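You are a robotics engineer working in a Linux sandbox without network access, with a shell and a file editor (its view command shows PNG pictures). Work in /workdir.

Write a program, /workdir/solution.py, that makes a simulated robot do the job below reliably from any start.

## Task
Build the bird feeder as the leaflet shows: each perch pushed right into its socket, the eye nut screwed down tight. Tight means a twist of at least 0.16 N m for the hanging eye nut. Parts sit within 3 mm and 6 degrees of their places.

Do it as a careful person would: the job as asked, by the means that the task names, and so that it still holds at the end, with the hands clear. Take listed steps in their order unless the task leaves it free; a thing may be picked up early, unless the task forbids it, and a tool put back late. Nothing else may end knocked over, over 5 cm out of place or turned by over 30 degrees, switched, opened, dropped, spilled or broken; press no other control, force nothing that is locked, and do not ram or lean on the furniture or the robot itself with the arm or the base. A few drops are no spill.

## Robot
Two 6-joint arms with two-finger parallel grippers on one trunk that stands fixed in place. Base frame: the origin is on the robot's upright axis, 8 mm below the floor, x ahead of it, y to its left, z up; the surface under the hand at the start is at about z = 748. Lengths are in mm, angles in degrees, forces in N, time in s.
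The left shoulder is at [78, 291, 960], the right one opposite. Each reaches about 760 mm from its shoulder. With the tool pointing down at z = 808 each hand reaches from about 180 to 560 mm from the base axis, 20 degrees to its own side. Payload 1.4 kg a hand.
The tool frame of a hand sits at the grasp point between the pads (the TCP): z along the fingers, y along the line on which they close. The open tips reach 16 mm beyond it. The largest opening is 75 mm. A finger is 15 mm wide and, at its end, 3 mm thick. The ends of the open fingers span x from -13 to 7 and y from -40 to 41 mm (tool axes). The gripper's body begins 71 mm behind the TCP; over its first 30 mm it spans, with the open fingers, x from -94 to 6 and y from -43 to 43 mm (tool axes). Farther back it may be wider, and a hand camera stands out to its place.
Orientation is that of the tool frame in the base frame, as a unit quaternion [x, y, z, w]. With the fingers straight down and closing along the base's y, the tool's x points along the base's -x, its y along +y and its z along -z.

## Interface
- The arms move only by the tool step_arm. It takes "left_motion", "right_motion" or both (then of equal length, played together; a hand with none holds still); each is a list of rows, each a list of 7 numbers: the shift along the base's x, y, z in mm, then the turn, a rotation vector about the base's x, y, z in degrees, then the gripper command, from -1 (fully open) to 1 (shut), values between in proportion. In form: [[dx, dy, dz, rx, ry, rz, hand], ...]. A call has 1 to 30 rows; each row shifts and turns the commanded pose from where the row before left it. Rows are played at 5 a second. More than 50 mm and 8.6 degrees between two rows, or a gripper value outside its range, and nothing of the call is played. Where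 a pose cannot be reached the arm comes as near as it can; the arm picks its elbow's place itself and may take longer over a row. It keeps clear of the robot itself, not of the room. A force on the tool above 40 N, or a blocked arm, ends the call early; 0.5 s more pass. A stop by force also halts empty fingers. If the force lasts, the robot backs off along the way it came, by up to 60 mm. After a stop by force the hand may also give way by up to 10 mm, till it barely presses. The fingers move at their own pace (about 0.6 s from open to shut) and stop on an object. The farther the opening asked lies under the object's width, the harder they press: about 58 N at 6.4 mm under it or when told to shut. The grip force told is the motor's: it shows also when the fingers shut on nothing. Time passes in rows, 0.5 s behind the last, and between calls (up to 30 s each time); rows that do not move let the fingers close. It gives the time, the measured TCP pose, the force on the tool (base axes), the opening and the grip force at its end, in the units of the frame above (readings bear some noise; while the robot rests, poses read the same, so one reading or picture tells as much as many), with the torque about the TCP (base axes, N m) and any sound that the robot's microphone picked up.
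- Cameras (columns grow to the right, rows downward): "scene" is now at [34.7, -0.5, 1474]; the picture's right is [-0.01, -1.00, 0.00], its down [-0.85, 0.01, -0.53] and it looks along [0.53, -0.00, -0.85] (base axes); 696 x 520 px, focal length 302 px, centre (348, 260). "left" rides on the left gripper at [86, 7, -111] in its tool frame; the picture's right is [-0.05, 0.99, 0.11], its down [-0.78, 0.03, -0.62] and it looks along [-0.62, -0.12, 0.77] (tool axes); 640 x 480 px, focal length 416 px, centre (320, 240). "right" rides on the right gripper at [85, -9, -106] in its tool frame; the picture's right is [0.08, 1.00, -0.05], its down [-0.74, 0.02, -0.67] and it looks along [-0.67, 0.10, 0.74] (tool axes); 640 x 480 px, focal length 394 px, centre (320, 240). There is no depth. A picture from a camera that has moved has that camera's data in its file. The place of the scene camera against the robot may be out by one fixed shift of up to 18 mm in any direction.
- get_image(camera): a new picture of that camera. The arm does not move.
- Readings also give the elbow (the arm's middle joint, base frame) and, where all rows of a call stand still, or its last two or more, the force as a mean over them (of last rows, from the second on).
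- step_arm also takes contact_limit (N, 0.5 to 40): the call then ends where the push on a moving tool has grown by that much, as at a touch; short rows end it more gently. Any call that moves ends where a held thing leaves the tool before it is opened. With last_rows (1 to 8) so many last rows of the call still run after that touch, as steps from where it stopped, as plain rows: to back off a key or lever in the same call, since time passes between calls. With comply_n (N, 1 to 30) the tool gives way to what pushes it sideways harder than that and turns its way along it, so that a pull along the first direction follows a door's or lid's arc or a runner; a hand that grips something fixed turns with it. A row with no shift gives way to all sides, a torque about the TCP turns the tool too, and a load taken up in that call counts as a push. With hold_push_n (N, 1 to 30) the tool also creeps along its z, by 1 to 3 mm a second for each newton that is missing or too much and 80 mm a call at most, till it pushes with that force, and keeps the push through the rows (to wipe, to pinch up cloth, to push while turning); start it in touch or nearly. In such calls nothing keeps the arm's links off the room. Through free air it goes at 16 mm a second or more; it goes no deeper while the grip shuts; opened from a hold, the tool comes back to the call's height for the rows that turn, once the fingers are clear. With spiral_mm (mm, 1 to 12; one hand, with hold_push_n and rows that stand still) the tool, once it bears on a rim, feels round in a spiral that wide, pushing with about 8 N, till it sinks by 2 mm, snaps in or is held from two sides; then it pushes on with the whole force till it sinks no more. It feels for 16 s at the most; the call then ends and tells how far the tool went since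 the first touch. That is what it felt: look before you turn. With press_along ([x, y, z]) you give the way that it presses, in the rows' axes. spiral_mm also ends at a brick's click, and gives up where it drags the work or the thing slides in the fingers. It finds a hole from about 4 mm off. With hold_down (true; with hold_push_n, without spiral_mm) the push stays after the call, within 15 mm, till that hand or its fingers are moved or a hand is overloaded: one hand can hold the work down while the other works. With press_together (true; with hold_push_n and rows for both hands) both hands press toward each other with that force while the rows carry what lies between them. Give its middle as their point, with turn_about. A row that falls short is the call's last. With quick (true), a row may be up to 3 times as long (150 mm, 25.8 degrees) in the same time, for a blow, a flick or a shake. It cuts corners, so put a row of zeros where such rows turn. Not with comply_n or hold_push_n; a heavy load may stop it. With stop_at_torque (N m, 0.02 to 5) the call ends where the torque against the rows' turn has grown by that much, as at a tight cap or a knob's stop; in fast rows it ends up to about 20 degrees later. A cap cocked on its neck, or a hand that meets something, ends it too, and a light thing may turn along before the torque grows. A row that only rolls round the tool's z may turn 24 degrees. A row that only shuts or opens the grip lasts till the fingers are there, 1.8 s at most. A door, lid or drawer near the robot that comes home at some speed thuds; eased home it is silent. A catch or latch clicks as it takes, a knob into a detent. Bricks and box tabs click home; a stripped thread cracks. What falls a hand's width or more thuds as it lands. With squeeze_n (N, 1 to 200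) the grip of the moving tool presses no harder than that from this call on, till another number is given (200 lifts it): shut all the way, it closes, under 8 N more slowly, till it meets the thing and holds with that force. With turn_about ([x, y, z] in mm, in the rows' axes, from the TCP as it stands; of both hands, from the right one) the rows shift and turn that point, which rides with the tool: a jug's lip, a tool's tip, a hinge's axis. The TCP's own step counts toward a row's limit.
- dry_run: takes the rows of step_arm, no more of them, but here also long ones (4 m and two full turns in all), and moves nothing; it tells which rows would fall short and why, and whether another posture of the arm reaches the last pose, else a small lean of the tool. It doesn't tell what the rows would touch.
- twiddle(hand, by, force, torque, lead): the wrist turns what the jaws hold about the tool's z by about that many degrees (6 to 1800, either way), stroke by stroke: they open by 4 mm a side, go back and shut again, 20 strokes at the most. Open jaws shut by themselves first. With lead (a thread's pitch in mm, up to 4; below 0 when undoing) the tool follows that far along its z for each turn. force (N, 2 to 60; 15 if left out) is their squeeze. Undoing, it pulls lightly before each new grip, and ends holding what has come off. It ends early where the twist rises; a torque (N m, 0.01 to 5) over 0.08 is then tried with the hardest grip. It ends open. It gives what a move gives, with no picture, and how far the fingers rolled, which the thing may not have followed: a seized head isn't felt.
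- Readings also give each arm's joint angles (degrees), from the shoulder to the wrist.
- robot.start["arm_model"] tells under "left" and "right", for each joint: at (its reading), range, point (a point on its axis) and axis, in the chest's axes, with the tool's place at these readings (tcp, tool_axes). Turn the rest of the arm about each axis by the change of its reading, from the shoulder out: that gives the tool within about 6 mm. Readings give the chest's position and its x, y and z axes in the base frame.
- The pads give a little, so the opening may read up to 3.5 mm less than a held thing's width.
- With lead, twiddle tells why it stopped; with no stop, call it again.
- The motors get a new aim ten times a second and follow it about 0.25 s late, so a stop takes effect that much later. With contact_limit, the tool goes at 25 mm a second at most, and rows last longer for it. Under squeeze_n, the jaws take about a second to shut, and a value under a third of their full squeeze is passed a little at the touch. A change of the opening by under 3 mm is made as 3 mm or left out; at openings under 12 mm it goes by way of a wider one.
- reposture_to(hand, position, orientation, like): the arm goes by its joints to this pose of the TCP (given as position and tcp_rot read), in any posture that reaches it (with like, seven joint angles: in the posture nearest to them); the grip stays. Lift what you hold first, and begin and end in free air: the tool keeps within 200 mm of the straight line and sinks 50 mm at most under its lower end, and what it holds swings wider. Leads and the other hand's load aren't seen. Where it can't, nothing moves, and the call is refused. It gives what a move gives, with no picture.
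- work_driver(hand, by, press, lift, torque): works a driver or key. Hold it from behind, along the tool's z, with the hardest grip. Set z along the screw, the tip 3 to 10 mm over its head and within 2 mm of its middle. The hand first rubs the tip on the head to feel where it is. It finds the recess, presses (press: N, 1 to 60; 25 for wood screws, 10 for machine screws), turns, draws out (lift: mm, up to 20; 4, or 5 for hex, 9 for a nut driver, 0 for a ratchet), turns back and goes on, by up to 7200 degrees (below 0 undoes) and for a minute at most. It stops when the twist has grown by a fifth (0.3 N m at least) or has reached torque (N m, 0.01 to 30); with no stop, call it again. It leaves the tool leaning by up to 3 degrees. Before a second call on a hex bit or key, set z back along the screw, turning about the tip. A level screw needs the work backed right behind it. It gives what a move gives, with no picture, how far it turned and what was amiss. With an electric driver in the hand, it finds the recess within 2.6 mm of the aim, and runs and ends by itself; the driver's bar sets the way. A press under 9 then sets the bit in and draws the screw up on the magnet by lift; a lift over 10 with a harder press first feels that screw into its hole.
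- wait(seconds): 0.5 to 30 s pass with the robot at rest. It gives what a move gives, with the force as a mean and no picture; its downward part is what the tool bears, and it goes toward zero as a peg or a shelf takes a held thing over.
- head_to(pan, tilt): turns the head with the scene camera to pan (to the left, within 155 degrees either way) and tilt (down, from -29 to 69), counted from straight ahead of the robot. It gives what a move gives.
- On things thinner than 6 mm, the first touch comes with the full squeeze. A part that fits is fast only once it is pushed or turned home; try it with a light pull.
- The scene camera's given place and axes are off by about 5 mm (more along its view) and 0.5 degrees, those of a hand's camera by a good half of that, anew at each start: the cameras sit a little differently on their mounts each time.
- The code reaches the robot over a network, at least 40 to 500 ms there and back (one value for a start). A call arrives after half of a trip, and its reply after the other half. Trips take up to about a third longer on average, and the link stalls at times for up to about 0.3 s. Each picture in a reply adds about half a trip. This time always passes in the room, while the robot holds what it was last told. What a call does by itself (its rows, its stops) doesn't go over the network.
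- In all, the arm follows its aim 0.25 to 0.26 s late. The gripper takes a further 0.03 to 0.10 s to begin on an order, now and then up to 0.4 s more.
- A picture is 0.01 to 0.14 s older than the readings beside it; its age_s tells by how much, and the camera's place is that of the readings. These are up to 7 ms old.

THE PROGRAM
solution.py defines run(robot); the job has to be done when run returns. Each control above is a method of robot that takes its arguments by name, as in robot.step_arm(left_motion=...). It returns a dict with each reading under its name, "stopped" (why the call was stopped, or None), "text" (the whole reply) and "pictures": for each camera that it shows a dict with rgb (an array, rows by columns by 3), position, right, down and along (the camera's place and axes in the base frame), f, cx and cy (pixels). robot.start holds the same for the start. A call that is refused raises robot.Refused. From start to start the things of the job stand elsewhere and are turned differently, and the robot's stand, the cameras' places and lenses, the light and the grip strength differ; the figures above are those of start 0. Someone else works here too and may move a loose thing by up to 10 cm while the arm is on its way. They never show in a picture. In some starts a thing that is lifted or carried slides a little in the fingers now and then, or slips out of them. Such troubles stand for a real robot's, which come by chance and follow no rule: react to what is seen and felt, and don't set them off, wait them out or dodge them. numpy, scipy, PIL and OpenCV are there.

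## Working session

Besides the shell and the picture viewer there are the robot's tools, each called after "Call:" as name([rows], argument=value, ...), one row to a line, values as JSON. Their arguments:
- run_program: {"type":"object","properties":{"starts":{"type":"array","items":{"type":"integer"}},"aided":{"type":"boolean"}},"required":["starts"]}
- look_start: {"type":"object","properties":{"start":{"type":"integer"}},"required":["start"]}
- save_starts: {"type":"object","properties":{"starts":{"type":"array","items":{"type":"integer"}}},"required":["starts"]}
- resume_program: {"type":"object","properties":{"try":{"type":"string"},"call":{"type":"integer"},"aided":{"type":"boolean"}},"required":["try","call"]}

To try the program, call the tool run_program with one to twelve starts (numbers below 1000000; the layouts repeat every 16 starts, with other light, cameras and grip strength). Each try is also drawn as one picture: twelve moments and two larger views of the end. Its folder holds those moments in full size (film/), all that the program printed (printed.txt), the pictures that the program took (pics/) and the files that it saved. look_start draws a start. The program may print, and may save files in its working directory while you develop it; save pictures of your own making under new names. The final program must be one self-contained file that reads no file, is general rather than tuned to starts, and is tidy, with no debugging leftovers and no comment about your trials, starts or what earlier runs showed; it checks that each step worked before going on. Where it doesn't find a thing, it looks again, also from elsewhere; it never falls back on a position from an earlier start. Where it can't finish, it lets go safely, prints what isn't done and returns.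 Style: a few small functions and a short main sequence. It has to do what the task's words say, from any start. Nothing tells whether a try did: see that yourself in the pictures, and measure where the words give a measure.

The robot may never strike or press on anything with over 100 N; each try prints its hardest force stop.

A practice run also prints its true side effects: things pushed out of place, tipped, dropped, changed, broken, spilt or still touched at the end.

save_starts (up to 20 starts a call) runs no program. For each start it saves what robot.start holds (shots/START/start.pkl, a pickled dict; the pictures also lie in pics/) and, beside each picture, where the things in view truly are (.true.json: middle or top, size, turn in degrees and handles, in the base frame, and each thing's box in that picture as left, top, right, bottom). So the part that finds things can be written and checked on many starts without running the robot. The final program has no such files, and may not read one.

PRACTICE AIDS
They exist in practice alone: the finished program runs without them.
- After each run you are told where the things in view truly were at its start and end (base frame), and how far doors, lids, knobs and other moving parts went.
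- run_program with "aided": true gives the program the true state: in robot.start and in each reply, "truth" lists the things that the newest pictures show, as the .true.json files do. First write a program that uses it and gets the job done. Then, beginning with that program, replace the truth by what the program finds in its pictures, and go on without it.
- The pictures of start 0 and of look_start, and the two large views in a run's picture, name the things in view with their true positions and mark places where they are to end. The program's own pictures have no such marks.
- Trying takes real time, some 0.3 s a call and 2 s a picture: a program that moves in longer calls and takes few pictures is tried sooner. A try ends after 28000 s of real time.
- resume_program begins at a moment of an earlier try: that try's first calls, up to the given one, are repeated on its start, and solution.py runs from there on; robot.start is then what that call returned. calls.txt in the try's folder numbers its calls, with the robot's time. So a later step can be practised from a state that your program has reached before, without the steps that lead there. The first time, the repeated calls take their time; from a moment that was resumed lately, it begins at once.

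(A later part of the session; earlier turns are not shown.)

```bash
cd /workdir && cat src/j_perch.py src/k_nut.py src/m_survey.py src/z_main.py tools/aid.py solution.py exp.py
```

```text
# ---------------------------------------------------------------- the perches

PERCH_SEAT, PERCH_TRAVEL = 63.2, 19.8
HOLD_DOWN, FIRM_PUSH = 12, 12


def in_socket(world, ring, short=0):
    """The pose of a perch that points at the ring pose from its -x side and is so far short of its seat."""
    return ring @ pose(np.array([-PERCH_SEAT - short, 0, SOCKET_HEIGHT]) * world.scale)


def socket_stages(world, ring):
    return [raised(in_socket(world, ring, 40), 20), in_socket(world, ring, 30), in_socket(world, ring)]


def best_hold(world, arm, ring, points):
    """Score and grip for holding a ring pose away from its -x side, but so that the camera still sees that side."""
    grips = building_grips(world, "ring")[1]
    grips = grips[abs(azimuth(grips[:, :3, 2])) < 145]
    scores = ease(world, arm, placing_poses([ring], grips), points, WIDE_OPEN)
    best = (np.minimum(scores, 6) * (100 - abs(abs(azimuth(grips[:, :3, 2])) - 132)) + scores).argmax()
    return scores[best], grips[best]


def plan_perch(world, ring, points):
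    """Score, pushing arm, its wanted grips, the other's hold and all obstacles, for the -x socket of a ring pose."""
    plans = [(0, None, None, None, None)]
    for arm in world.arms:
        score, hold = best_hold(world, world.other(arm), ring, points)
        if score > 0:
            crowd = np.vstack([points, body_cloud(world.other(arm), [ring @ hold]), apply(ring, CLOUDS["ring"] * world.scale)])
            grips, worth = wanted_grips(world, arm, "perch", socket_stages(world, ring), crowd)
            plans.append((min(score, worth.max(initial=0)), arm, {arm: (grips, worth)}, hold, crowd))
    return max(plans, key=lambda plan: plan[0])


def line_ease(world, line, points):
    """How easily all four perches can be pushed in if they lie along this line."""
    score = 99
    for seat, side in zip(*grid((SEATS[2], SEATS[4]), (0, 180))):
        if score > 0:
            score = min(score, plan_perch(world, on_rod(world, seat) @ spin(Z, line + side - world.line), points)[0])
    return score


def choose_line(world):
    """Settles along which line the perches will lie, and makes room for the hands if there is none."""
    lines = np.arange(0, 180, 10)
    for attempt in range(8):
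        scores = np.array([line_ease(world, line, scenery(world, *world.loose("cone"))) for line in lines])
        world.line = lines[(scores * (4 + (np.roll(scores, 1) > 0) + (np.roll(scores, -1) > 0))).argmax()]
        note("LINE", world.line, scores.round().astype(int))
        if scores.max() > 2 / (1 + attempt):
            return
        make_room(world)
    raise Trouble("there is no room for the perches")


def make_room(world):
    """Drags the base to where both arms reach it, or else shifts the part that is nearest to it."""
    base = world.stack[0]
    here, shifts = origin(base.pose()) * (1, 1, 0), box(np.arange(-100, 101, 10), np.arange(-100, 101, 10), [0])
    gaps = cKDTree(scenery(world, *world.stack)[:, :2]).query(np.linspace(here + 0 * shifts, here + shifts, 6)[..., :2])[0]
    ranges = np.max([norm((here + shifts - origin(arm.mount))[:, :2], axis=1) for arm in world.arms], 0)
    costs = np.maximum(ranges, 660) + 0.1 * norm(shifts, axis=1) + 9 * np.maximum(95 - gaps[1:].min(0), 0)
    costs += 9 * np.maximum(((here + shifts + Z) @ world.area.T).max(1), 0)
    if len(world.stack) == 1 and costs.min() < costs[len(costs) // 2] - 20:
        drag_base(world, shifts[costs.argmin()])
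    else:
        nearest = min(world.loose(*KIT[:9]), key=lambda part: norm((part.cloud() - here)[:, :2], axis=1).min())
        relay(world, nearest, lambda place: norm((origin(place) - here)[:2]) / 20 - 12)


def drag_base(world, shift):
    base, grips = world.stack[0], building_grips(world, "base").reshape(-1, 4, 4)
    goal = pose(shift) @ base.pose()
    wanted = {arm: (grips, taking_ease(world, arm, base, goal, grips)) for arm in world.arms}
    score, arm, grip = best_grip(world, base, base.pose(), wanted)
    if score <= 0:
        raise Trouble("the base cannot be taken")
    note("DRAG", shift, score, arm.name)
    grasp(world, arm, base, grip, lift=0)
    tool = pose(shift) @ arm.pose()
    bear(world, {arm: 3 * unit(shift)}, 2)
    glide(world, arm, tool, pace=6)
    bear(world, {arm: 0}, 2)
    note("dragged", difference(goal, base.pose()))
    release(world, arm, world.table, pose(np.r_[origin(base.pose())[:2], world.level]), base.resting(4))
    look(world, arm)


def claim(world, perch, mine, theirs):
    """High for a perch that is easy to take with my grips and hard to take with the other arm's."""
    own, other = (best_grip(world, perch, perch.pose(), wanted)[0] for wanted in (mine, theirs))
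    return 3 * min(own, 3) + 0.2 * own - min(other, 5)


def fit_perch(world, side):
    """Pushes a perch into one socket of the uppermost ring, which the other hand holds against the push."""
    ring = world.stack[-1]

    def facing():
        return ring.pose() @ spin(Z, side)

    score, arm, wanted, hold, crowd = plan_perch(world, facing(), scenery(world, ring))
    if score <= 0:
        raise Trouble("there is no room to push a perch in")
    note("PERCH", side, score, arm.name)
    holder = world.other(arm)
    perch = max(world.loose("perch"), key=lambda perch: claim(world, perch, wanted, {holder: wanted[arm]}))
    grip = fetch(world, perch, wanted)[1]
    stages = socket_stages(world, facing())
    turn = best_turn(world, arm, stages, grip, crowd)
    tools = placing_poses(stages, turn @ inv(perch.local()))
    make_way(world, holder, body_cloud(arm, tools))
    travel(world, arm, arm.solve(tools[0])[0])
    look(world, arm, world.stack)
    perch.loosen(IN_HAND)
    centre_load(arm)
    clasp(world, holder, ring, spin(Z, side) @ hold, 40)
    world.stack[0].loosen(NUDGE / 2)
    ring.loosen((0.5, 0.5, 0.2, 0.5, 0.5, 2))
    watch(world, arm)
    way, tip = facing()[:3, 0], turn[0, :3] * PERCH_HALF * world.scale
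    glide(world, arm, carrying(arm, in_socket(world, facing(), PERCH_TRAVEL + 10) @ turn), 8)
    watch(world, arm)
    enter(world, arm, lambda: in_socket(world, facing(), PERCH_TRAVEL - 1) @ turn, tip, way, 1.2)
    bear(world, {arm: 2 * way, holder: -6 * Z - 3 * way}, 3)
    glide(world, arm, carrying(arm, in_socket(world, facing()) @ turn), 4)
    note("slid", origin(inv(in_socket(world, facing())) @ perch.pose()))
    bear(world, {arm: FIRM_PUSH * way, holder: -HOLD_DOWN * Z - FIRM_PUSH * way})
    note("pushed", origin(inv(in_socket(world, facing())) @ perch.pose()))
    bear(world, {arm: 0, holder: 0})
    note("relaxed", origin(inv(in_socket(world, facing())) @ perch.pose()))
    release(world, arm, ring, in_socket(world, facing()), (4, 0.3, 0.3, 0, 1, 1))
    let_go(world, holder, "ring")
    world.stack[0].loosen(2 * NUDGE)
    ring.loosen((0.5, 0.5, 0.2, 0.5, 0.5, 3))
    found = look(world, holder, world.stack + [perch])[perch]
    look(world, arm, world.stack + [perch])
    short = -(inv(in_socket(world, facing())) @ perch.pose())[0, 3]
    note("PERCHED", found, short, azimuth(ring.pose()[:3, 0]))
    if not found or short > 2:
        raise Trouble("a perch is not home")


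def true_up(world):
    """Turns the upper ring until its perches lie over the lower ones."""
    lower, upper = world.stack[2], world.stack[4]
    for _ in range(4):
        error = wrap(azimuth(lower.pose()[:3, 0]) - azimuth(upper.pose()[:3, 0]), 180)
        note("TRUE UP", error)
        if abs(error) < 2:
            return
        grips = building_grips(world, "ring").reshape(-1, 4, 4)
        _, arm, grip = best_grip(world, upper, upper.pose(), {arm: (grips, 12) for arm in world.arms})
        make_way(world, world.other(arm), body_cloud(arm, placing_poses([upper.pose()], grip)))
        clasp(world, arm, upper, grip, 25)
        glide(world, arm, upper.pose() @ spin(Z, error) @ inv(upper.pose()) @ arm.pose())
        upper.put(world.stack[0], upper.pose() @ spin(Z, error), (0.6, 0.6, 0.5, 0.2, 0.2, 3))
        lower.loosen((0, 0, 0, 0, 0, 2))
        let_go(world, arm, "ring")
        look(world, arm)
    raise Trouble("the perches are not in one line")


# ---------------------------------------------------------------- the eye nut

ROOF_TOP, EYE_OPENING, RIM_LEAD, TIGHT = 35.4, 50, 4, 0.25


def on_eye(world, heading):
    """Tool poses with the nut's eye between the jaws."""
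    return pose(world.stack[-1].point(0, 0, 30)) @ crossing(heading, 68, 0, 13)


def stroke_start(world):
    """The arm and the heading from which a quarter turn clockwise is easiest."""
    headings, plans = np.arange(-180, 180, 10), []
    for arm in world.arms:
        scores = ease(world, arm, placing_poses([np.eye(4)], on_eye(world, headings)), scenery(world, world.stack[-1]), EYE_OPENING)
        scores = np.min([np.roll(scores, shift) for shift in range(-1, 11)], 0)
        plans.append((scores.max(), arm, headings[scores.argmax()]))
    note("STROKES", [(round(plan[0], 2), plan[2]) for plan in plans])
    return max(plans, key=lambda plan: plan[0])[1:]


def firm_stroke(world, arm, start, end, twists):
    """Turns in short steps, pressing the base onto the table, and tells whether the nut became tight.

    twists gathers the readings; their median is what the joints' friction adds to them."""
    width = arm.opening
    bear(world, {arm: -15 * Z})
    for heading in np.linspace(start, end, int((start - end) / 7) + 2)[1:]:
        twists.append(glide(world, arm, on_eye(world, heading))[arm.name + "_torque"][2])
        note("twist", heading, twists[-1], arm.opening)
        if np.mean(twists[-2:]) > TIGHT + np.clip(np.median(twists), 0, 0.2) or arm.opening < width - 1.2:
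            return True
    return False


def screw_down(world):
    """Turns the eye a quarter at a time, gripping its faces and its rim by turns, until it is tight."""
    base, roof, nut = world.stack[0], *world.stack[-2:]
    arm, first = stroke_start(world)
    skew = (first - azimuth(nut.pose()[:3, 0])) % 180
    start, rim, twists = first - skew % 90, skew >= 90, []
    attend(world, arm, nut.point(0, 0, 0), [backed(on_eye(world, start), 70), *on_eye(world, first - np.array([0, 90, 45]))])
    set_jaws(world, arm, EYE_OPENING)
    for _ in range(32):
        for eye in world.arms:
            look(world, eye, [roof, nut])
        gap = nut.point(0, 0, 0)[2] - roof.point(0, 0, ROOF_TOP)[2]
        firm, lead = gap < 0.9 or len(twists) > 0, RIM_LEAD * rim
        settle(world, arm, on_eye(world, start + lead))
        set_jaws(world, arm, 0, squeeze_n=200 if firm else 20)
        note("STROKE", rim, gap, arm.opening)
        if firm:
            tight = firm_stroke(world, arm, start + lead, first - 90 + lead, twists)
        else:
            bear(world, {arm: -1.5 * Z}, 1)
            glide(world, arm, on_eye(world, first - 90 + lead))
        bear(world, {arm: 0}, 5 if firm else 1)
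        set_jaws(world, arm, EYE_OPENING)
        if firm and tight:
            return glide(world, arm, backed(arm.pose(), 70))
        nut.put(base, pose(nut.point(0, 0, -0.25), (first - 90 * (not rim)) * Z), (0.3, 0.3, 0.5, 0.2, 0.2, 2))
        base.loosen(NUDGE / 2)
        start, rim = first, not rim
    raise Trouble("the nut does not get tight")


# ---------------------------------------------------------------- looking round

LOOKOUTS = [(50, 220), (45, 370), (5, 370), (-28, 370), (-35, 220), (10, 220)]


def scan(world, arm):
    """Checks the known parts in a new picture and searches it for the missing ones."""
    view = world.view(arm)
    for part in list(world.parts):
        fit(view, part)
    for part in list(world.missing):
        detect(view, part)


def survey(world, thorough):
    """Looks with the head, then with the hands from above: everywhere, or until nothing is missing."""
    for arm in world.arms:
        hover(world, arm)
    for pan in (28, -28, 0):
        world.call("head_to", pan=pan, tilt=56)
        scan(world, None)
    for arm in world.arms:
        for lookout in LOOKOUTS:
            if thorough or world.missing:
                hover(world, arm, *lookout)
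                scan(world, arm)
        hover(world, arm)
    if world.missing:
        raise Trouble(f"a {world.missing[0].kind} is nowhere to be seen")


def map_room(world):
    """Takes the space among the parts as free table, and fences off what lies beyond it and the perches' rest."""
    centres = np.array([origin(part.pose())[:2] for part in world.parts], np.float32)
    world.area = ConvexHull(centres).equations
    frame = pose(world.level * Z, wrap(cv2.minAreaRect(centres)[2], 90) * Z)
    spread = apply(inv(frame), scenery(world)[:-len(world.fixtures)])
    (near, right, _), (far, left, _) = spread.min(0) - (0, 250, 0), spread.max(0) + (60, 250, 0)
    heights = np.arange(0, 241, 40)
    fence = np.vstack([box([far], np.arange(right, left, 30), heights), box(np.arange(near, far, 30), (right, left), heights)])
    perches = np.array([perch.pose() for perch in world.loose("perch")])
    yaws = azimuth(perches[:, :3, 0])
    rest = pose(np.r_[origin(perches).mean(0)[:2], world.level], (yaws[0] + np.median(wrap(yaws - yaws[0], 180))) * Z)
    rails = box((-27.5, -23.5, 23.5, 27.5), np.arange(-78, 79, 4), [16]) * world.scale
    world.fixtures = np.vstack([PLATFORM, apply(frame, fence), apply(rest, rails)])
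    world.stack = world.loose("base")
    note("ROOM", azimuth(frame[:3, 0]), world.scale, world.level)


# ---------------------------------------------------------------- the job

def put_aside(world, arm):
    """Takes the load off the rod, if it is on it, and puts it down at a free place."""
    part, top = arm.load, on_rod(world, ROD_TOP + 25)
    if norm((origin(part.pose()) - origin(top))[:2]) < 25:
        glide(world, arm, raised(arm.pose(), (origin(top) - origin(part.pose()))[2]))
    grips = {arm: (inv(part.local())[None], 12)}
    set_down(world, arm, max(free_places(world, part, 150), key=lambda place: best_grip(world, part, raised(place, 4), grips)[0]))


def recover(world):
    """Empties both hands and finds again whatever has gone astray."""
    bear(world, {arm: 0 for arm in world.arms})
    for arm in world.arms:
        if arm.load and arm.opening < 3:
            world.lose(arm.load)
            arm.load = None
        if not arm.load and not arm.grip:
            set_jaws(world, arm, min(arm.opening + 20, WIDE_OPEN))
            glide(world, arm, backed(arm.pose(), 70))
    for arm in world.arms:
        if arm.load:
            put_aside(world, arm)
    survey(world, False)


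def insist(world, step, *arguments):
    """Does one step of the job, and starts it afresh after a mishap."""
    for attempt in range(5):
        try:
            if attempt:
                recover(world)
            return step(world, *arguments)
        except Trouble as trouble:
            note("TROUBLE", trouble)
            last = trouble
    raise last


STEPS = [
    ("finding the parts", survey, True),
    ("mapping the table", map_room),
    ("making room round the base", choose_line),
    ("cone", stack, "cone"),
    ("lower ring", stack, "ring"),
    ("first perch", fit_perch, 0),
    ("second perch", fit_perch, 180),
    ("lower tube", stack, "tube"),
    ("upper ring", stack, "ring"),
    ("third perch", fit_perch, 0),
    ("fourth perch", fit_perch, 180),
    ("lining up the perches", true_up),
    ("upper tube", stack, "tube"),
    ("lid", stack, "lid"),
    ("roof", stack, "roof"),
    ("eye nut", stack, "nut"),
    ("tightening the nut", screw_down),
]
"""truth-based stand-in for the detector, and picture saving; exec'd into the library's namespace"""
import pickle as _pk
def truth_pose(w,t):
    k=dev.KIND[t['name']]; c=np.array(t['centre'],float); s=w.scale
    if k=='perch': return pose(c,(0,0,t['yaw']))
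    if k=='nut': return pose(c,(0,0,t['yaw']))@spin(X,106)@slide(Z,-22*s)
    return pose([*c[:2],t['foot_top_z'][0]],(0,0,t['yaw']))
def detect(view,part):
    w=view.world; th=w.robot.any.get('truth'); th=th['things'] if isinstance(th,dict) else th
    for t in th:
        if t['name'] in('feeder base','rain roof','tube lid','port ring') and not hasattr(w,'z0'): w.z0=t['foot_top_z'][0]
    for t in th:
        if dev.KIND.get(t['name'])!=part.kind: continue
        T=slide(Z,w.level-w.z0)@truth_pose(w,t)
        if any(p.kind==part.kind and norm(origin(p.pose())-origin(T))<22 for p in w.parts): continue
        if part.kind not in('nut','perch') and t['tilt']>5: note('TIPPED',t); continue
        part.put(w.table,T,part.resting(6)); w.missing.remove(part); w.parts.append(part); note('found',part.kind,origin(T))
        fit(view,part); return
_view=World.view
def _v(w,arm=None):
    v=_view(w,arm)
    if getattr(w,'keep',None):
        with open('survey.pkl','ab') as fh: _pk.dump((w.robot.n,arm.name if arm else 'scene',cv2.imencode('.png',v.rgb)[1]),fh)
    return v
World.view=_v
_survey=survey
def survey(w,thorough):
    w.keep=not hasattr(w.robot.r,'aims')
    try: _survey(w,thorough)
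    finally: w.keep=False
STEPS[0]=(STEPS[0][0],survey,True)
import os; os.environ.setdefault("OMP_NUM_THREADS","1"); os.environ.setdefault("OPENBLAS_NUM_THREADS","1")
import sys; sys.dont_write_bytecode=True; sys.path.insert(0,'/workdir/tools')
def run(robot):
    import dev; S=dev.load(); ns=S.__dict__; ns['dev']=dev
    exec(compile(open('/workdir/exp.py').read(),'/workdir/exp.py','exec'),ns)
    try: ns['experiment'](dev.rig(S,robot))
    except Exception:
        import traceback; S.note(traceback.format_exc()); print(traceback.format_exc().splitlines()[-1])
exec(open('/workdir/tools/aid.py').read())
def experiment(robot):
    w=World(robot)
    for name,step,*a in STEPS:
        note('STEP',name); insist(w,step,*a); dev.checkpoint(w,name.replace(' ','_'))
    for arm in w.arms: hover(w,arm)
    note('DONE')
```

```bash
cd /workdir && cat tools/dev.py tools/n.sh tools/tr.py tools/ov.py; ls runs/032_start3; wc -l runs/032_start*/notes.txt
```

```text
"""development loader: executes src/*.py into one module 'sol' (picklable)"""
import sys,glob,types,pickle,os
def source(upto='z'):
    return ''.join(open(f).read() for f in sorted(glob.glob('/workdir/src/[a-z]_*.py')) if os.path.basename(f)[0]<=upto)
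def load():
    m=types.ModuleType('sol'); sys.modules['sol']=m; m.trace=lambda *a:None; m.note=lambda *a,**k:None
    for f in sorted(glob.glob('/workdir/src/[a-z]_*.py')): exec(compile(open(f).read(),f,'exec'),m.__dict__)
    return m
KIND={'feeder base':'base','seed cone':'cone','port ring':'ring','seed tube':'tube','tube lid':'lid','rain roof':'roof','wooden perch':'perch','hanging eye nut':'nut'}
ORDER=['base','roof','ring','lid','cone','tube','nut','perch']
def things(start):
    import json; seen={}
    for c in('scene','left','right'):
        for t in json.load(open(f'/workdir/shots/{start}/pics/000_{c}.true.json'))['things']: seen[t['name'],tuple(t['centre'])]=t
    return list(seen.values())
def seed(S,w,th,noise=0,sig=3):
    import numpy as np
    base=[t for t in th if t['name']=='feeder base'][0]; s=base['size'][2]/247; z0=base['foot_top_z'][0]; dz=w.level-z0
    for k in ORDER:
        for t in th:
            if KIND.get(t['name'])!=k: continue
            c=np.array(t['centre'],float)+[*w.rng.normal(size=2)*noise,dz]; sp=[sig,sig,.05,.02,.02,0]
            T=S.pose([*c[:2],w.level],(0,0,t['yaw']))
            if k=='ring': sp[5]=5
            if k=='perch': T=S.pose(c,(0,0,t['yaw'])); sp=[sig,sig,1.5,0,.5,4]
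            if k=='nut': T=S.pose(c,(0,0,t['yaw']))@S.spin(S.X,106)@S.slide(S.Z,-22*s); sp=[sig,1,sig,3,6,3]
            w.parts.append(S.Part(w,k,T,sp))
def overlay(S,view,part,rows,im=None,k=2):
    import cv2,numpy as np
    if im is None:
        im=view.rgb.copy(); e=cv2.morphologyEx(np.isfinite(view.robot_depth).astype(np.uint8),cv2.MORPH_GRADIENT,np.ones((2,2),np.uint8)); im[e>0]=(255,128,0)
        im=cv2.resize(im,None,fx=k,fy=k,interpolation=cv2.INTER_CUBIC)
    if part is not None and len(rows):
        px,n,_=view.outline(part,rows); d,t=view.match(px,n,2)
        for u,a,b in zip(px,d,t): cv2.circle(im,tuple(np.rint((u+.5)*k-.5).astype(int)),1,(0,255,255) if abs(a)<1 and b>.3 else (255,0,255),-1)
    return im
def dots(view,px,ok,im=None,k=2):
    import cv2,numpy as np
    if im is None: im=overlay(None,view,None,[])
    for u,a in zip(px,ok): cv2.circle(im,tuple(np.rint((u+.5)*k-.5).astype(int)),1,(0,255,255) if a else (255,0,255),-1)
    return im
class Spy:
    """wraps the robot: numbers calls, logs replies"""
    def __init__(s,robot,n0=0): s.r=robot; s.start=robot.start; s.Refused=robot.Refused; s.n=n0; s.last=robot.start; s.t=0; s.truth={}
    def __getattr__(s,name):
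        def f(**k):
            r=getattr(s.r,name)(**k); s.n+=1
            if 'left_position' in r: s.last=r; s.t=r.get('t',0)
            s.any=r
            with open('log.pkl','ab') as fh: pickle.dump((s.n,name,k,{a:(b if a!='pictures' else {c:{x:y for x,y in p.items() if x!='rgb'} for c,p in b.items()}) for a,b in r.items()}),fh)
            return r
        return f
def rig(S,robot,draw=True):
    import numpy as np,cv2,time
    np.set_printoptions(suppress=True,linewidth=200,precision=2)
    spy=Spy(robot); t0=time.time()
    def note(*a):
        with open('notes.txt','a') as fh: print(f'[{spy.n} t{spy.t:.0f} w{time.time()-t0:.0f}]',*[round(float(x),2) if isinstance(x,(float,np.floating)) else x for x in a],file=fh)
    cur={}; note0=note
    def flush():
        for v,c in list(cur.items()):
            del cur[v]; note0(f'  look{v.n}',v.name,' '.join(c['txt']))
            if draw:
                im=None
                for part,(px,ok) in c['rows'].items(): im=dots(v,px,ok,im)
                if im is not None: cv2.imwrite(f'o{v.n:04d}.jpg',im[...,::-1],[1,85])
    def note(*a): flush(); note0(*a)
    def trace(view,part,rows,share,sur):
        c=cur.setdefault(view,dict(txt=[],rows={})); c['txt'].append(f'{part.kind}:{share:.2f}/{sur:.0f}'.replace(':0.',':.'))
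        if draw: px,n,_=view.outline(part,rows); d,t=view.match(px,n,2); c['rows'][part]=px,(abs(d)<1)&(t>.3)
    view0=S.World.view
    def view(w,arm=None):
        v=view0(w,arm); v.n,v.name=spy.n,arm.name if arm else 'scene'
        if draw:
            import zlib; w.robot=None
            with open('views.pkl','ab') as fh: pickle.dump((v.n,v.name,zlib.compress(pickle.dumps(w),1)),fh)
            w.robot=spy
        return v
    S.note,S.trace,S.World.view=note,trace,view
    return spy
def checkpoint(w,name,**extra):
    spy=w.robot; w.robot=None
    with open(f'ck_{name}.pkl','wb') as fh: pickle.dump((w,spy.n,extra),fh)
    w.robot=spy; sys.modules['sol'].note('CHECKPOINT',name,'call',spy.n)
def restore(spy,path):
    w,n,extra=pickle.load(open(path,'rb')); w.robot=spy; spy.n=n
    for a in w.arms:
        if not hasattr(a,'lag'): a.lag=sys.modules['sol'].Lag()
    return w,extra
def topdown(S,w,ghost=(),k=.45):
    """top view: x up, y left"""
    import cv2,numpy as np
    im=np.full((int(950*k),int(1500*k),3),255,np.uint8); f=lambda p:np.c_[(750-p[:,1])*k,(950-p[:,0])*k].astype(np.int32)
    for q in f(w.fixtures): cv2.circle(im,tuple(q),1,(150,150,150),-1)
    col=dict(base=(0,100,0),roof=(0,170,0),ring=(0,60,0),lid=(0,0,220),cone=(0,200,220),tube=(220,180,120),nut=(0,120,200),perch=(40,70,140))
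    for p in w.parts: cv2.fillConvexPoly(im,cv2.convexHull(f(p.cloud())),col[p.kind])
    for a,q,c in [(a,a.joints,(0,0,0)) for a in w.arms]+[(a,q,(255,0,255)) for a,q in ghost]:
        for h,fr in a.pieces(q,a.opening): cv2.polylines(im,[cv2.convexHull(f(S.apply(fr,h.corners)))],True,c,1)
    return im
#!/bin/bash
# n.sh run start from to [width] [exclude]: notes between two call numbers
awk -v a=$3 -v b=$4 '/^\[[0-9]+ t/{n=substr($1,2)+0; if(n>=a&&n<=b){$2="";$3="";print}}' /workdir/runs/$1_start$2/notes.txt | tr -s ' ' | grep -vE "${6:-zzzz}" | cut -c2-${5:-140}
"""tr.py run_start [from to]: truth changes per call"""
import sys; sys.path.insert(0,'/workdir/tools'); from jj import *
def truth(r):
    th=r.get('truth'); return (th['things'] if isinstance(th,dict) else th) or []
if __name__=='__main__':
    lo,hi=map(int,sys.argv[2:4]); seen=set()
    for n,c,k,r in log('/workdir/runs/'+sys.argv[1]):
        now={(t['name'].split()[-1],*map(int,t['centre']),int(t['yaw']),int(t['tilt'])) for t in truth(r)}
        if lo<=n<=hi and now-seen: print(n,*sorted(now-seen))
        seen|=now
import sys; sys.path.insert(0,'/workdir/tools'); from mont import mont
from PIL import Image, ImageDraw
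import numpy as np,glob,argparse
a=argparse.ArgumentParser(); a.add_argument('run'); a.add_argument('n',nargs='+',type=int); a.add_argument('-k',default='240,260,1040,960'); a.add_argument('-s',type=float,default=.75); a.add_argument('-c',type=int,default=3); a.add_argument('-raw',action='store_true'); a=a.parse_args()
d=glob.glob(f'/workdir/runs/{a.run}*')[0]; ims=[]
for n in a.n:
    f=f'{d}/o{n:04d}.jpg'
    if a.raw or not glob.glob(f):
        from refit import pictures; f=min(pictures(d),key=lambda x:abs(x[0]-n))[2]['file']; im=Image.open(f).convert('RGB'); im=im.resize((im.width*2,im.height*2),Image.BICUBIC)
    else: im=Image.open(f)
    if im.width==1280: im=im.rotate(180)
    im=im.crop(tuple(map(int,a.k.split(',')))); im=im.resize((int(im.width*a.s),int(im.height*a.s)),Image.LANCZOS); ImageDraw.Draw(im).text((4,4),str(n),fill=(255,0,255),font_size=20); ims.append(np.array(im))
mont(ims,'/workdir/tmp/m.png',a.c)
calls.txt
ck_cone.pkl
ck_finding_the_parts.pkl
ck_first_perch.pkl
ck_lower_ring.pkl
ck_making_room_round_the_base.pkl
ck_mapping_the_table.pkl
film
film.png
log.pkl
notes.txt
o0004.jpg
o0006.jpg
o0008.jpg
o0010.jpg
o0012.jpg
o0014.jpg
o0016.jpg
o0018.jpg
o0020.jpg
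o0027.jpg
o0029.jpg
o0031.jpg
o0033.jpg
o0036.jpg
o0038.jpg
o0042.jpg
o0045.jpg
o0046.jpg
o0050.jpg
o0051.jpg
o0053.jpg
o0054.jpg
o0058.jpg
o0059.jpg
o0066.jpg
o0067.jpg
o0069.jpg
o0071.jpg
o0075.jpg
o0079.jpg
o0080.jpg
o0082.jpg
o0083.jpg
o0087.jpg
o0088.jpg
o0092.jpg
o0093.jpg
o0097.jpg
o0098.jpg
o0102.jpg
o0103.jpg
o0107.jpg
o0108.jpg
o0113.jpg
o0114.jpg
o0120.jpg
o0121.jpg
o0124.jpg
o0128.jpg
o0134.jpg
o0136.jpg
o0138.jpg
o0141.jpg
o0145.jpg
o0146.jpg
o0148.jpg
o0149.jpg
o0152.jpg
o0153.jpg
o0157.jpg
o0158.jpg
o0163.jpg
o0164.jpg
o0175.jpg
o0176.jpg
o0178.jpg
o0181.jpg
o0185.jpg
o0187.jpg
o0189.jpg
o0192.jpg
o0195.jpg
o0196.jpg
o0198.jpg
o0199.jpg
o0201.jpg
o0202.jpg
o0206.jpg
o0207.jpg
o0218.jpg
o0219.jpg
o0224.jpg
o0226.jpg
o0228.jpg
o0232.jpg
o0234.jpg
o0238.jpg
o0240.jpg
o0242.jpg
o0244.jpg
o0249.jpg
o0250.jpg
o0252.jpg
o0253.jpg
o0257.jpg
o0258.jpg
o0262.jpg
o0263.jpg
o0267.jpg
o0268.jpg
o0272.jpg
o0273.jpg
o0277.jpg
o0278.jpg
o0282.jpg
o0283.jpg
o0288.jpg
o0289.jpg
o0291.jpg
o0292.jpg
o0296.jpg
o0297.jpg
o0301.jpg
o0302.jpg
o0312.jpg
o0316.jpg
o0320.jpg
o0322.jpg
o0324.jpg
o0331.jpg
o0333.jpg
o0335.jpg
o0342.jpg
o0344.jpg
o0346.jpg
pics
printed.txt
solution.py
views.pkl
   520 runs/032_start0/notes.txt
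   477 runs/032_start15/notes.txt
   350 runs/032_start3/notes.txt
   414 runs/032_start9/notes.txt
  1761 total
```

```bash
cd /workdir && grep -v -E "settle|look[0-9]" runs/032_start9/notes.txt | cut -c1-170 | head -150
```

```text
[0 t0 w0] STEP finding the parts
[4 t9 w6] found base [607. -66. 745.]
[4 t9 w6] found roof [ 583.   -257.    748.77]
[4 t9 w6] found ring [586.   106.   748.75]
[4 t9 w6] found ring [651.   257.   748.82]
[4 t9 w6] found lid [ 439.   -128.    748.82]
[4 t9 w6] found cone [458.   197.   748.62]
[4 t9 w6] found tube [425.    69.   748.63]
[4 t9 w6] found tube [493.   344.   748.89]
[4 t9 w6] found nut [ 466.56 -346.24  763.19]
[4 t9 w6] found perch [ 357.  -230.   763.9]
[4 t9 w6] found perch [ 394.   -232.    763.82]
[4 t9 w6] found perch [ 431.   -235.    763.78]
[4 t9 w6] found perch [ 469.   -237.    763.74]
[34 t60 w46] CHECKPOINT finding_the_parts call 34
[34 t60 w46] STEP mapping the table
[34 t60 w46] ROOM -12.79 0.99 748.65
[34 t60 w46] CHECKPOINT mapping_the_table call 34
[34 t60 w46] STEP making room round the base
[34 t60 w48] LINE 100 [0 0 0 0 0 0 0 0 0 1 4 0 0 0 0 0 3 3]
[34 t60 w48] CHECKPOINT making_room_round_the_base call 34
[34 t60 w48] STEP cone
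[34 t60 w48] FETCH cone 11.47 right 39.0 58.0
[42 t87 w66] grip cone 13.4 [ 0.25  0.91  0.84  0.17 -0.02  0.02]
[44 t89 w69] in hand True [ 1.61  2.1  -0.23 -0.35  0.06 -1.6 ]
[45 t95 w74] stand by -60 240 5 0.75
[52 t110 w93] line up [ 0.31 -1.53 -4.14]
[56 t119 w104] line up [-0.85  1.17 -4.21]
[57 t124 w108] thrust 3.35
[58 t126 w110] pressed 5.66
[58 t126 w110] pressed 5.66
[59 t127 w111] entered 4.62 [-0.55 -1.68 -4.62]
[64 t137 w123] seat [ 0.42 -1.24 -0.59 -0.   -0.02  0.01]
[69 t143 w130] PLACED cone [ 0.09  0.06 -0.08  0.19  0.78  1.2 ]
[69 t143 w130] CHECKPOINT cone call 69
[69 t143 w130] STEP lower ring
[69 t143 w130] FETCH ring 14.94 right 42.1 61.0
[76 t165 w145] grip ring 56.6 [-0.98  0.92 -0.38 -0.01  0.    0.14]
[78 t167 w148] in hand True [ 1.74  0.   -0.03 -0.21  0.81  3.19]
[80 t177 w157] stand by -40 300 20 0.69
[91 t201 w193] line up [ 3.8   2.67 -0.36]
[96 t214 w212] line up [ 2.54  3.17 -0.37]
[101 t227 w228] line up [ 2.86  0.07 -1.14]
[106 t240 w245] line up [ 1.76 -0.12 -3.27]
[107 t245 w250] thrust 1.71
[108 t246 w252] pressed 3.62
[109 t253 w266] pressed 6.69
[110 t255 w268] entered 6.1 [-1.64 -1.12 -6.1 ]
[114 t259 w275] seat [-0.62 -0.3   0.69 -0.08  0.08  0.05]
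[119 t265 w283] PLACED ring [ 0.21  0.19  0.14 -0.14  0.34  0.03]
[119 t265 w283] CHECKPOINT lower_ring call 119
[119 t265 w283] STEP first perch
[119 t265 w283] PERCH 0 4.16 right
[119 t265 w283] FETCH perch 1.26 right 86.06 40.0
[127 t290 w299] grip perch 6.6 [-0.7  -0.42  0.56  0.09  0.16 -0.01]
[129 t292 w302] in hand True [-0.47 -3.71 -1.02 -2.63 -0.2   2.49]
[138 t314 w323] grip ring 56.2 [-0.12  0.23  0.32  0.01  0.   -0.01]
[148 t331 w363] line up [-1.32  3.64 -0.09]
[149 t336 w373] thrust 1.3
[150 t337 w376] pressed 3.82
[151 t344 w393] pressed 12.41
[152 t346 w396] entered 12.43 [-3.11 12.09  0.6 ]
[157 t350 w407] slid [1.58 0.69 0.33]
[159 t353 w414] pushed [5.22 1.98 0.  ]
[160 t355 w419] relaxed [ 3.26  0.75 -0.13]
[166 t363 w432] PERCHED True 0.42 99.64
[166 t363 w432] CHECKPOINT first_perch call 166
[166 t363 w432] STEP second perch
[166 t363 w432] PERCH 180 6.18 left
[166 t363 w432] FETCH perch 3.65 left -73.69 42.27
[175 t392 w457] grip perch 6.9 [ 0.06 -0.31  0.84 -0.03  0.02  0.17]
[177 t394 w461] in hand True [-1.56 -2.02  1.52 -4.17  0.05 -1.97]
[185 t418 w490] grip ring 56.3 [-0.39  0.03  0.17 -0.06  0.22 -0.04]
[195 t434 w530] line up [ 1.88 -3.42  0.43]
[199 t443 w554] line up [ 0.19 -4.29  0.39]
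[200 t449 w564] thrust -0.11
[201 t450 w567] pressed 2.44
[202 t457 w583] pressed 8.4
[203 t459 w587] entered 8.23 [ 0.55 -8.25  1.28]
[208 t464 w599] slid [ 0.71 -1.98  0.15]
[209 t464 w600] DRY left hand would fall short: row 5 (row 5: the arm would meet the other arm; short by 6.0 mm and 1.0 degrees; another posture of the arm reaches the la
[211 t466 w605] pushed [ 3.29 -2.29  2.03]
[212 t468 w609] relaxed [ 1.52 -2.94  0.63]
[218 t476 w621] PERCHED True 0.49 99.8
[218 t476 w621] CHECKPOINT second_perch call 218
[218 t476 w621] STEP lower tube
[218 t476 w622] FETCH tube 11.73 right 18.0 58.0
[225 t498 w638] grip tube 55.7 [ 0.07 -0.86 -0.85 -0.14  0.03 -0.12]
[227 t500 w641] in hand True [-0.72  1.07  0.21  0.68 -0.29 -0.86]
[229 t514 w658] stand by -60 240 5 0.8
[238 t531 w686] line up [ 0.68 -0.49 -5.  ]
[239 t536 w692] thrust 1.97
[240 t538 w695] pressed 3.62
[241 t544 w713] pressed 6.63
[242 t546 w716] entered 6.19 [-1.11 -0.18 -6.19]
[246 t550 w725] seat [ 0.43 -0.2   0.03  0.09  0.09  0.1 ]
[251 t556 w735] PLACED tube [ 0.56 -0.08 -0.05  0.21 -0.04  0.93]
[251 t556 w735] CHECKPOINT lower_tube call 251
[251 t556 w735] STEP upper ring
[251 t556 w735] FETCH ring 1.1 left -60.24 64.0
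[257 t574 w748] grip ring 56.3 [ 0.53 -0.55  2.15 -0.01 -0.07 -0.15]
[259 t576 w752] in hand True [-0.61  0.23  0.    0.59  0.58  0.22]
[262 t591 w768] stand by 60 240 5 0.8
[273 t615 w816] line up [ 2.01 -3.08  0.62]
[278 t628 w840] line up [ 2.98 -0.65  0.77]
[283 t641 w867] line up [ 2.45  0.24 -1.6 ]
[288 t654 w887] line up [ 1.75 -0.5  -1.91]
[289 t659 w897] thrust 5.08
[290 t660 w902] pressed 7.79
[290 t660 w902] pressed 7.79
[291 t662 w906] entered 5.55 [-1.49  0.98 -5.55]
[295 t667 w923] seat [-0.58  1.3  -1.59  0.11  0.19 -0.06]
[300 t673 w936] PLACED ring [-0.04  0.96 -0.86  0.18  0.37  0.08]
[300 t673 w936] CHECKPOINT upper_ring call 300
[300 t673 w936] STEP third perch
[300 t673 w936] PERCH 0 12.8 left
[300 t673 w936] FETCH perch 10.04 left -93.36 40.0
[309 t707 w963] grip perch 6.7 [ 0.8   1.19  0.04  0.04 -0.08  0.12]
[311 t709 w966] in hand True [-0.94  0.54  0.23 -0.2   0.14 -0.78]
[319 t736 w998] grip ring 56.2 [-1.15 -0.11 -1.88 -0.06  0.41 -0.1 ]
[329 t752 w1065] line up [ 1.12 -4.81  0.03]
[330 t757 w1077] thrust 2.97
[331 t759 w1081] pressed 5.01
[331 t759 w1081] pressed 5.01
[332 t760 w1084] entered 4.79 [-0.1  -4.87  1.24]
[337 t766 w1103] slid [-1.13 -0.35  0.14]
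[338 t766 w1104] DRY left hand would fall short: row 5 (row 5: the arm would meet the other arm; short by 8.0 mm and 2.0 degrees; another posture of the arm reaches the l
right hand would fall short: row 5 (row 5: the arm would meet the other arm; short by 7.0 mm and 1.0 degrees; another posture of the arm reaches the last pose)
[340 t769 w1112] pushed [ 1.05 -1.35  1.76]
[341 t771 w1119] relaxed [-0.45 -0.99  1.  ]
[347 t778 w1139] PERCHED True 0.36 -80.42
[347 t778 w1139] CHECKPOINT third_perch call 347
[347 t778 w1139] STEP fourth perch
[347 t778 w1139] PERCH 180 12.51 right
[347 t778 w1140] FETCH perch 10.03 right 86.5 32.0
[353 t794 w1150] grip perch 6.6 [ 0.03 -0.45 -0.69 -0.07 -0.07 -0.04]
[355 t796 w1153] in hand True [-0.79 -1.95 -0.3  -3.84  0.67  2.15]
[365 t826 w1182] grip ring 56.3 [ 0.08  0.15 -2.96 -0.08  0.03 -0.04]
[373 t834 w1213] line up [0.61 4.43 1.79]
[378 t847 w1249] line up [-1.28  4.89 -2.55]
[382 t856 w1278] line up [-0.24  5.62  1.23]
[383 t861 w1292] thrust 0.09
[384 t863 w1297] pressed 2.98
[385 t870 w1320] pressed 11.87
[386 t871 w1323] entered 13.29 [-5.03 12.66 -0.7 ]
[391 t876 w1340] slid [-1.27  0.59 -0.62]
[393 t879 w1352] pushed [ 2.24  1.66 -0.74]
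[394 t880 w1360] relaxed [-0.21  0.89 -0.87]
[400 t888 w1382] PERCHED True 2.62 -80.29
[400 t888 w1382] TROUBLE a perch is not home
```

View /workdir/runs/032_start9/film.png

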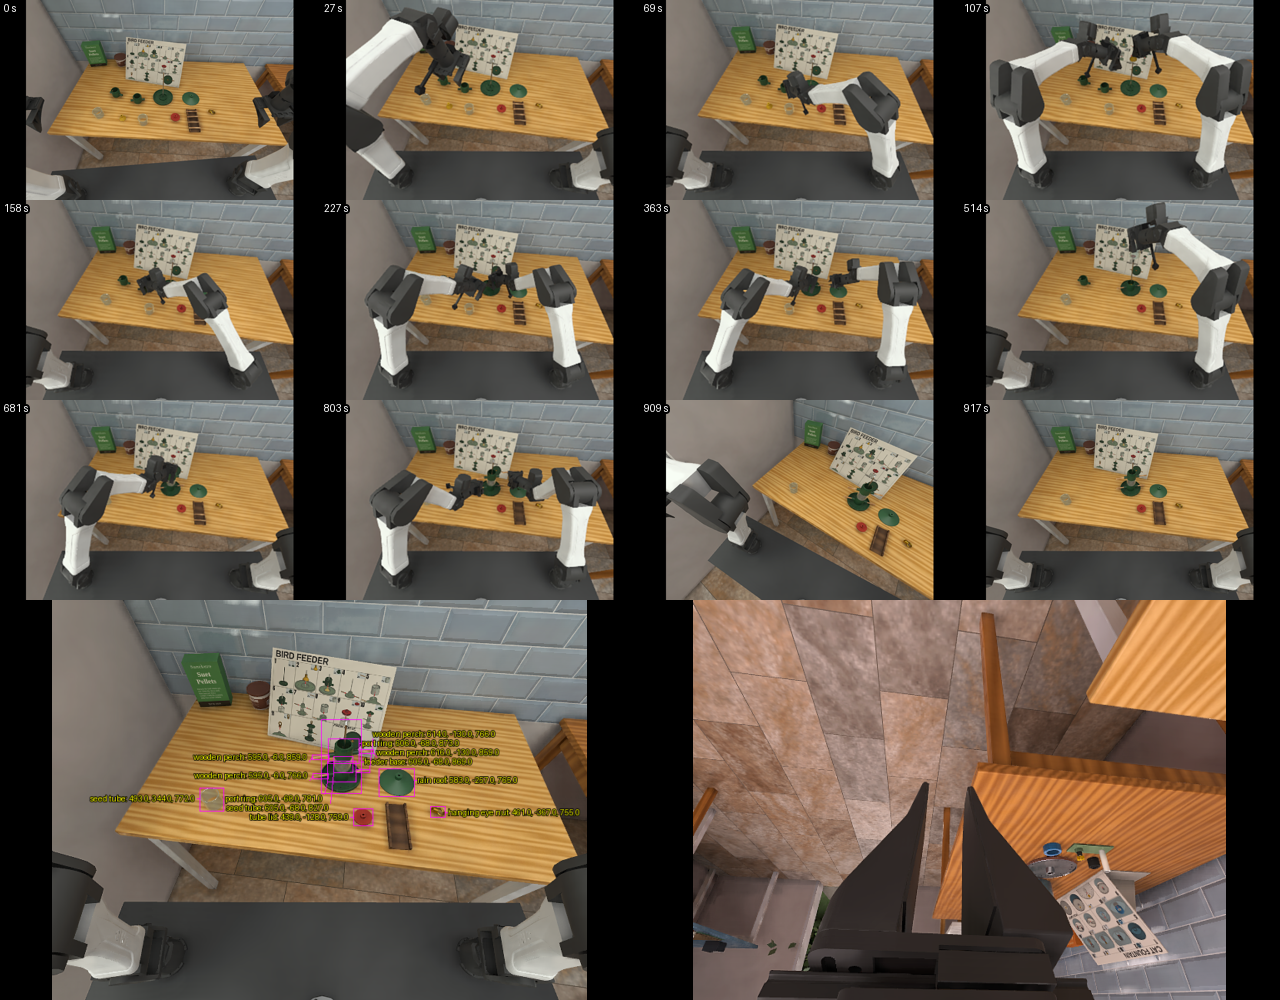

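```bash
cd /workdir && tools/n.sh 032 9 364 402 200; python3 tools/tr.py 032_start9 340 420
```

```text
364 settle [-0.23 0.33 -1.68 0.02 0.25 -0.01]
365 grip ring 56.3 [ 0.08 0.15 -2.96 -0.08 0.03 -0.04]
371 look366 right base:.83/1 ring:.65/1 tube:.87/5 ring:.79/2 perch:.82/0
371 look367 left base:.71/6 ring:.50/0 tube:.78/14 ring:.73/16 perch:.95/1
371 look369 right base:.85/4 ring:.62/1 tube:.91/0 ring:.92/5 perch:.72/1
371 look370 left base:.72/1 ring:.49/2 tube:.65/22 ring:.84/7 perch:.98/0
371 settle [ 0.16 -0.35 0.54 0.16 -0.11 -0.13]
373 look372 right base:.88/4 ring:.61/1 tube:.92/1 ring:.93/2 perch:.58/8
373 look373 left base:.71/3 ring:.50/4 tube:.75/5 ring:.81/9
373 line up [0.61 4.43 1.79]
374 settle [-0.37 -1.04 -0.93 0.23 0.28 0.07]
375 settle [ 0.14 -1.31 -1.09 0.08 0.28 -0.01]
376 settle [-0.01 -0.72 -1.16 -0.2 0.23 -0.27]
378 look377 right base:.83/1 ring:.67/1 tube:.89/1 ring:.93/0 perch:.59/1
378 look378 left base:.75/1 ring:.33/2 tube:.79/2 ring:.80/4
378 line up [-1.28 4.89 -2.55]
379 settle [-1.05 -0.98 -3.45 -0.14 0.56 0.02]
380 settle [ 0.24 -0.82 0.54 -0.02 -0.2 -0.1 ]
382 look381 right base:.84/1 ring:.64/1 tube:.94/0 ring:.93/0 perch:.60/3
382 look382 left base:.74/1 ring:.33/2 tube:.83/2 ring:.81/5
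382 line up [-0.24 5.62 1.23]
383 settle [-0.6 2.33 0.32 -0.02 -0.05 0.13]
383 thrust 0.09
384 pressed 2.98
385 pressed 11.87
386 entered 13.29 [-5.03 12.66 -0.7 ]
391 look387 right base:.84/2 ring:.60/1 tube:.51/11 ring:.66/56 perch:.61/3
391 look388 left base:.10/1 ring:.33/5 tube:.82/10 ring:.57/4
391 slid [-1.27 0.59 -0.62]
393 pushed [ 2.24 1.66 -0.74]
394 relaxed [-0.21 0.89 -0.87]
400 look399 left base:.89/5 ring:.60/4 tube:.69/14 ring:.87/10 perch:.74/23
400 look400 right base:.81/20 ring:.61/1 tube:.85/4 ring:.88/8 perch:.47/35
400 PERCHED True 2.62 -80.29
400 TROUBLE a perch is not home
341 ('perch', 596, -6, 860, -81, 61)
342 ('perch', 596, -6, 859, -80, 67)
353 ('perch', 394, -232, 763, -94, 1)
354 ('perch', 394, -232, 808, -94, 2)
356 ('perch', 624, -167, 883, -78, 74)
365 ('perch', 595, -4, 859, -80, 67) ('ring', 606, -66, 874, -81, 0) ('tube', 606, -67, 827, 30, 0)
368 ('perch', 621, -158, 860, -81, 72)
371 ('perch', 619, -150, 860, -81, 72)
374 ('perch', 620, -150, 862, -81, 72)
376 ('perch', 620, -151, 863, -81, 72)
379 ('perch', 621, -150, 864, -81, 74)
380 ('perch', 620, -151, 860, -81, 73) ('tube', 606, -67, 827, 31, 0)
383 ('perch', 620, -144, 860, -81, 73) ('ring', 606, -66, 874, -80, 0) ('tube', 606, -66, 827, 31, 0)
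384 ('perch', 619, -143, 860, -81, 72)
385 ('perch', 594, -7, 859, -80, 67) ('perch', 614, -130, 766, -81, 45) ('perch', 615, -132, 860, -79, 72) ('ring', 604, -69, 874, -81, 0) ('ring', 605, -68, 781, 98, 0) ('tube', 605, -69, 827, 31, 0)
391 ('perch', 595, -5, 859, -80, 67) ('perch', 616, -129, 860, -80, 72) ('ring', 605, -68, 873, -81, 0) ('tube', 605, -68, 827, 31, 0)
394 ('perch', 595, -6, 859, -80, 68)
395 ('perch', 616, -130, 859, -80, 73)
```

```bash
cd /workdir && python3 tools/ov.py 032_start9 387 388 399 400 -k 40,100,1240,960 -s 0.62 -c 2
```

```text
(no output)
```

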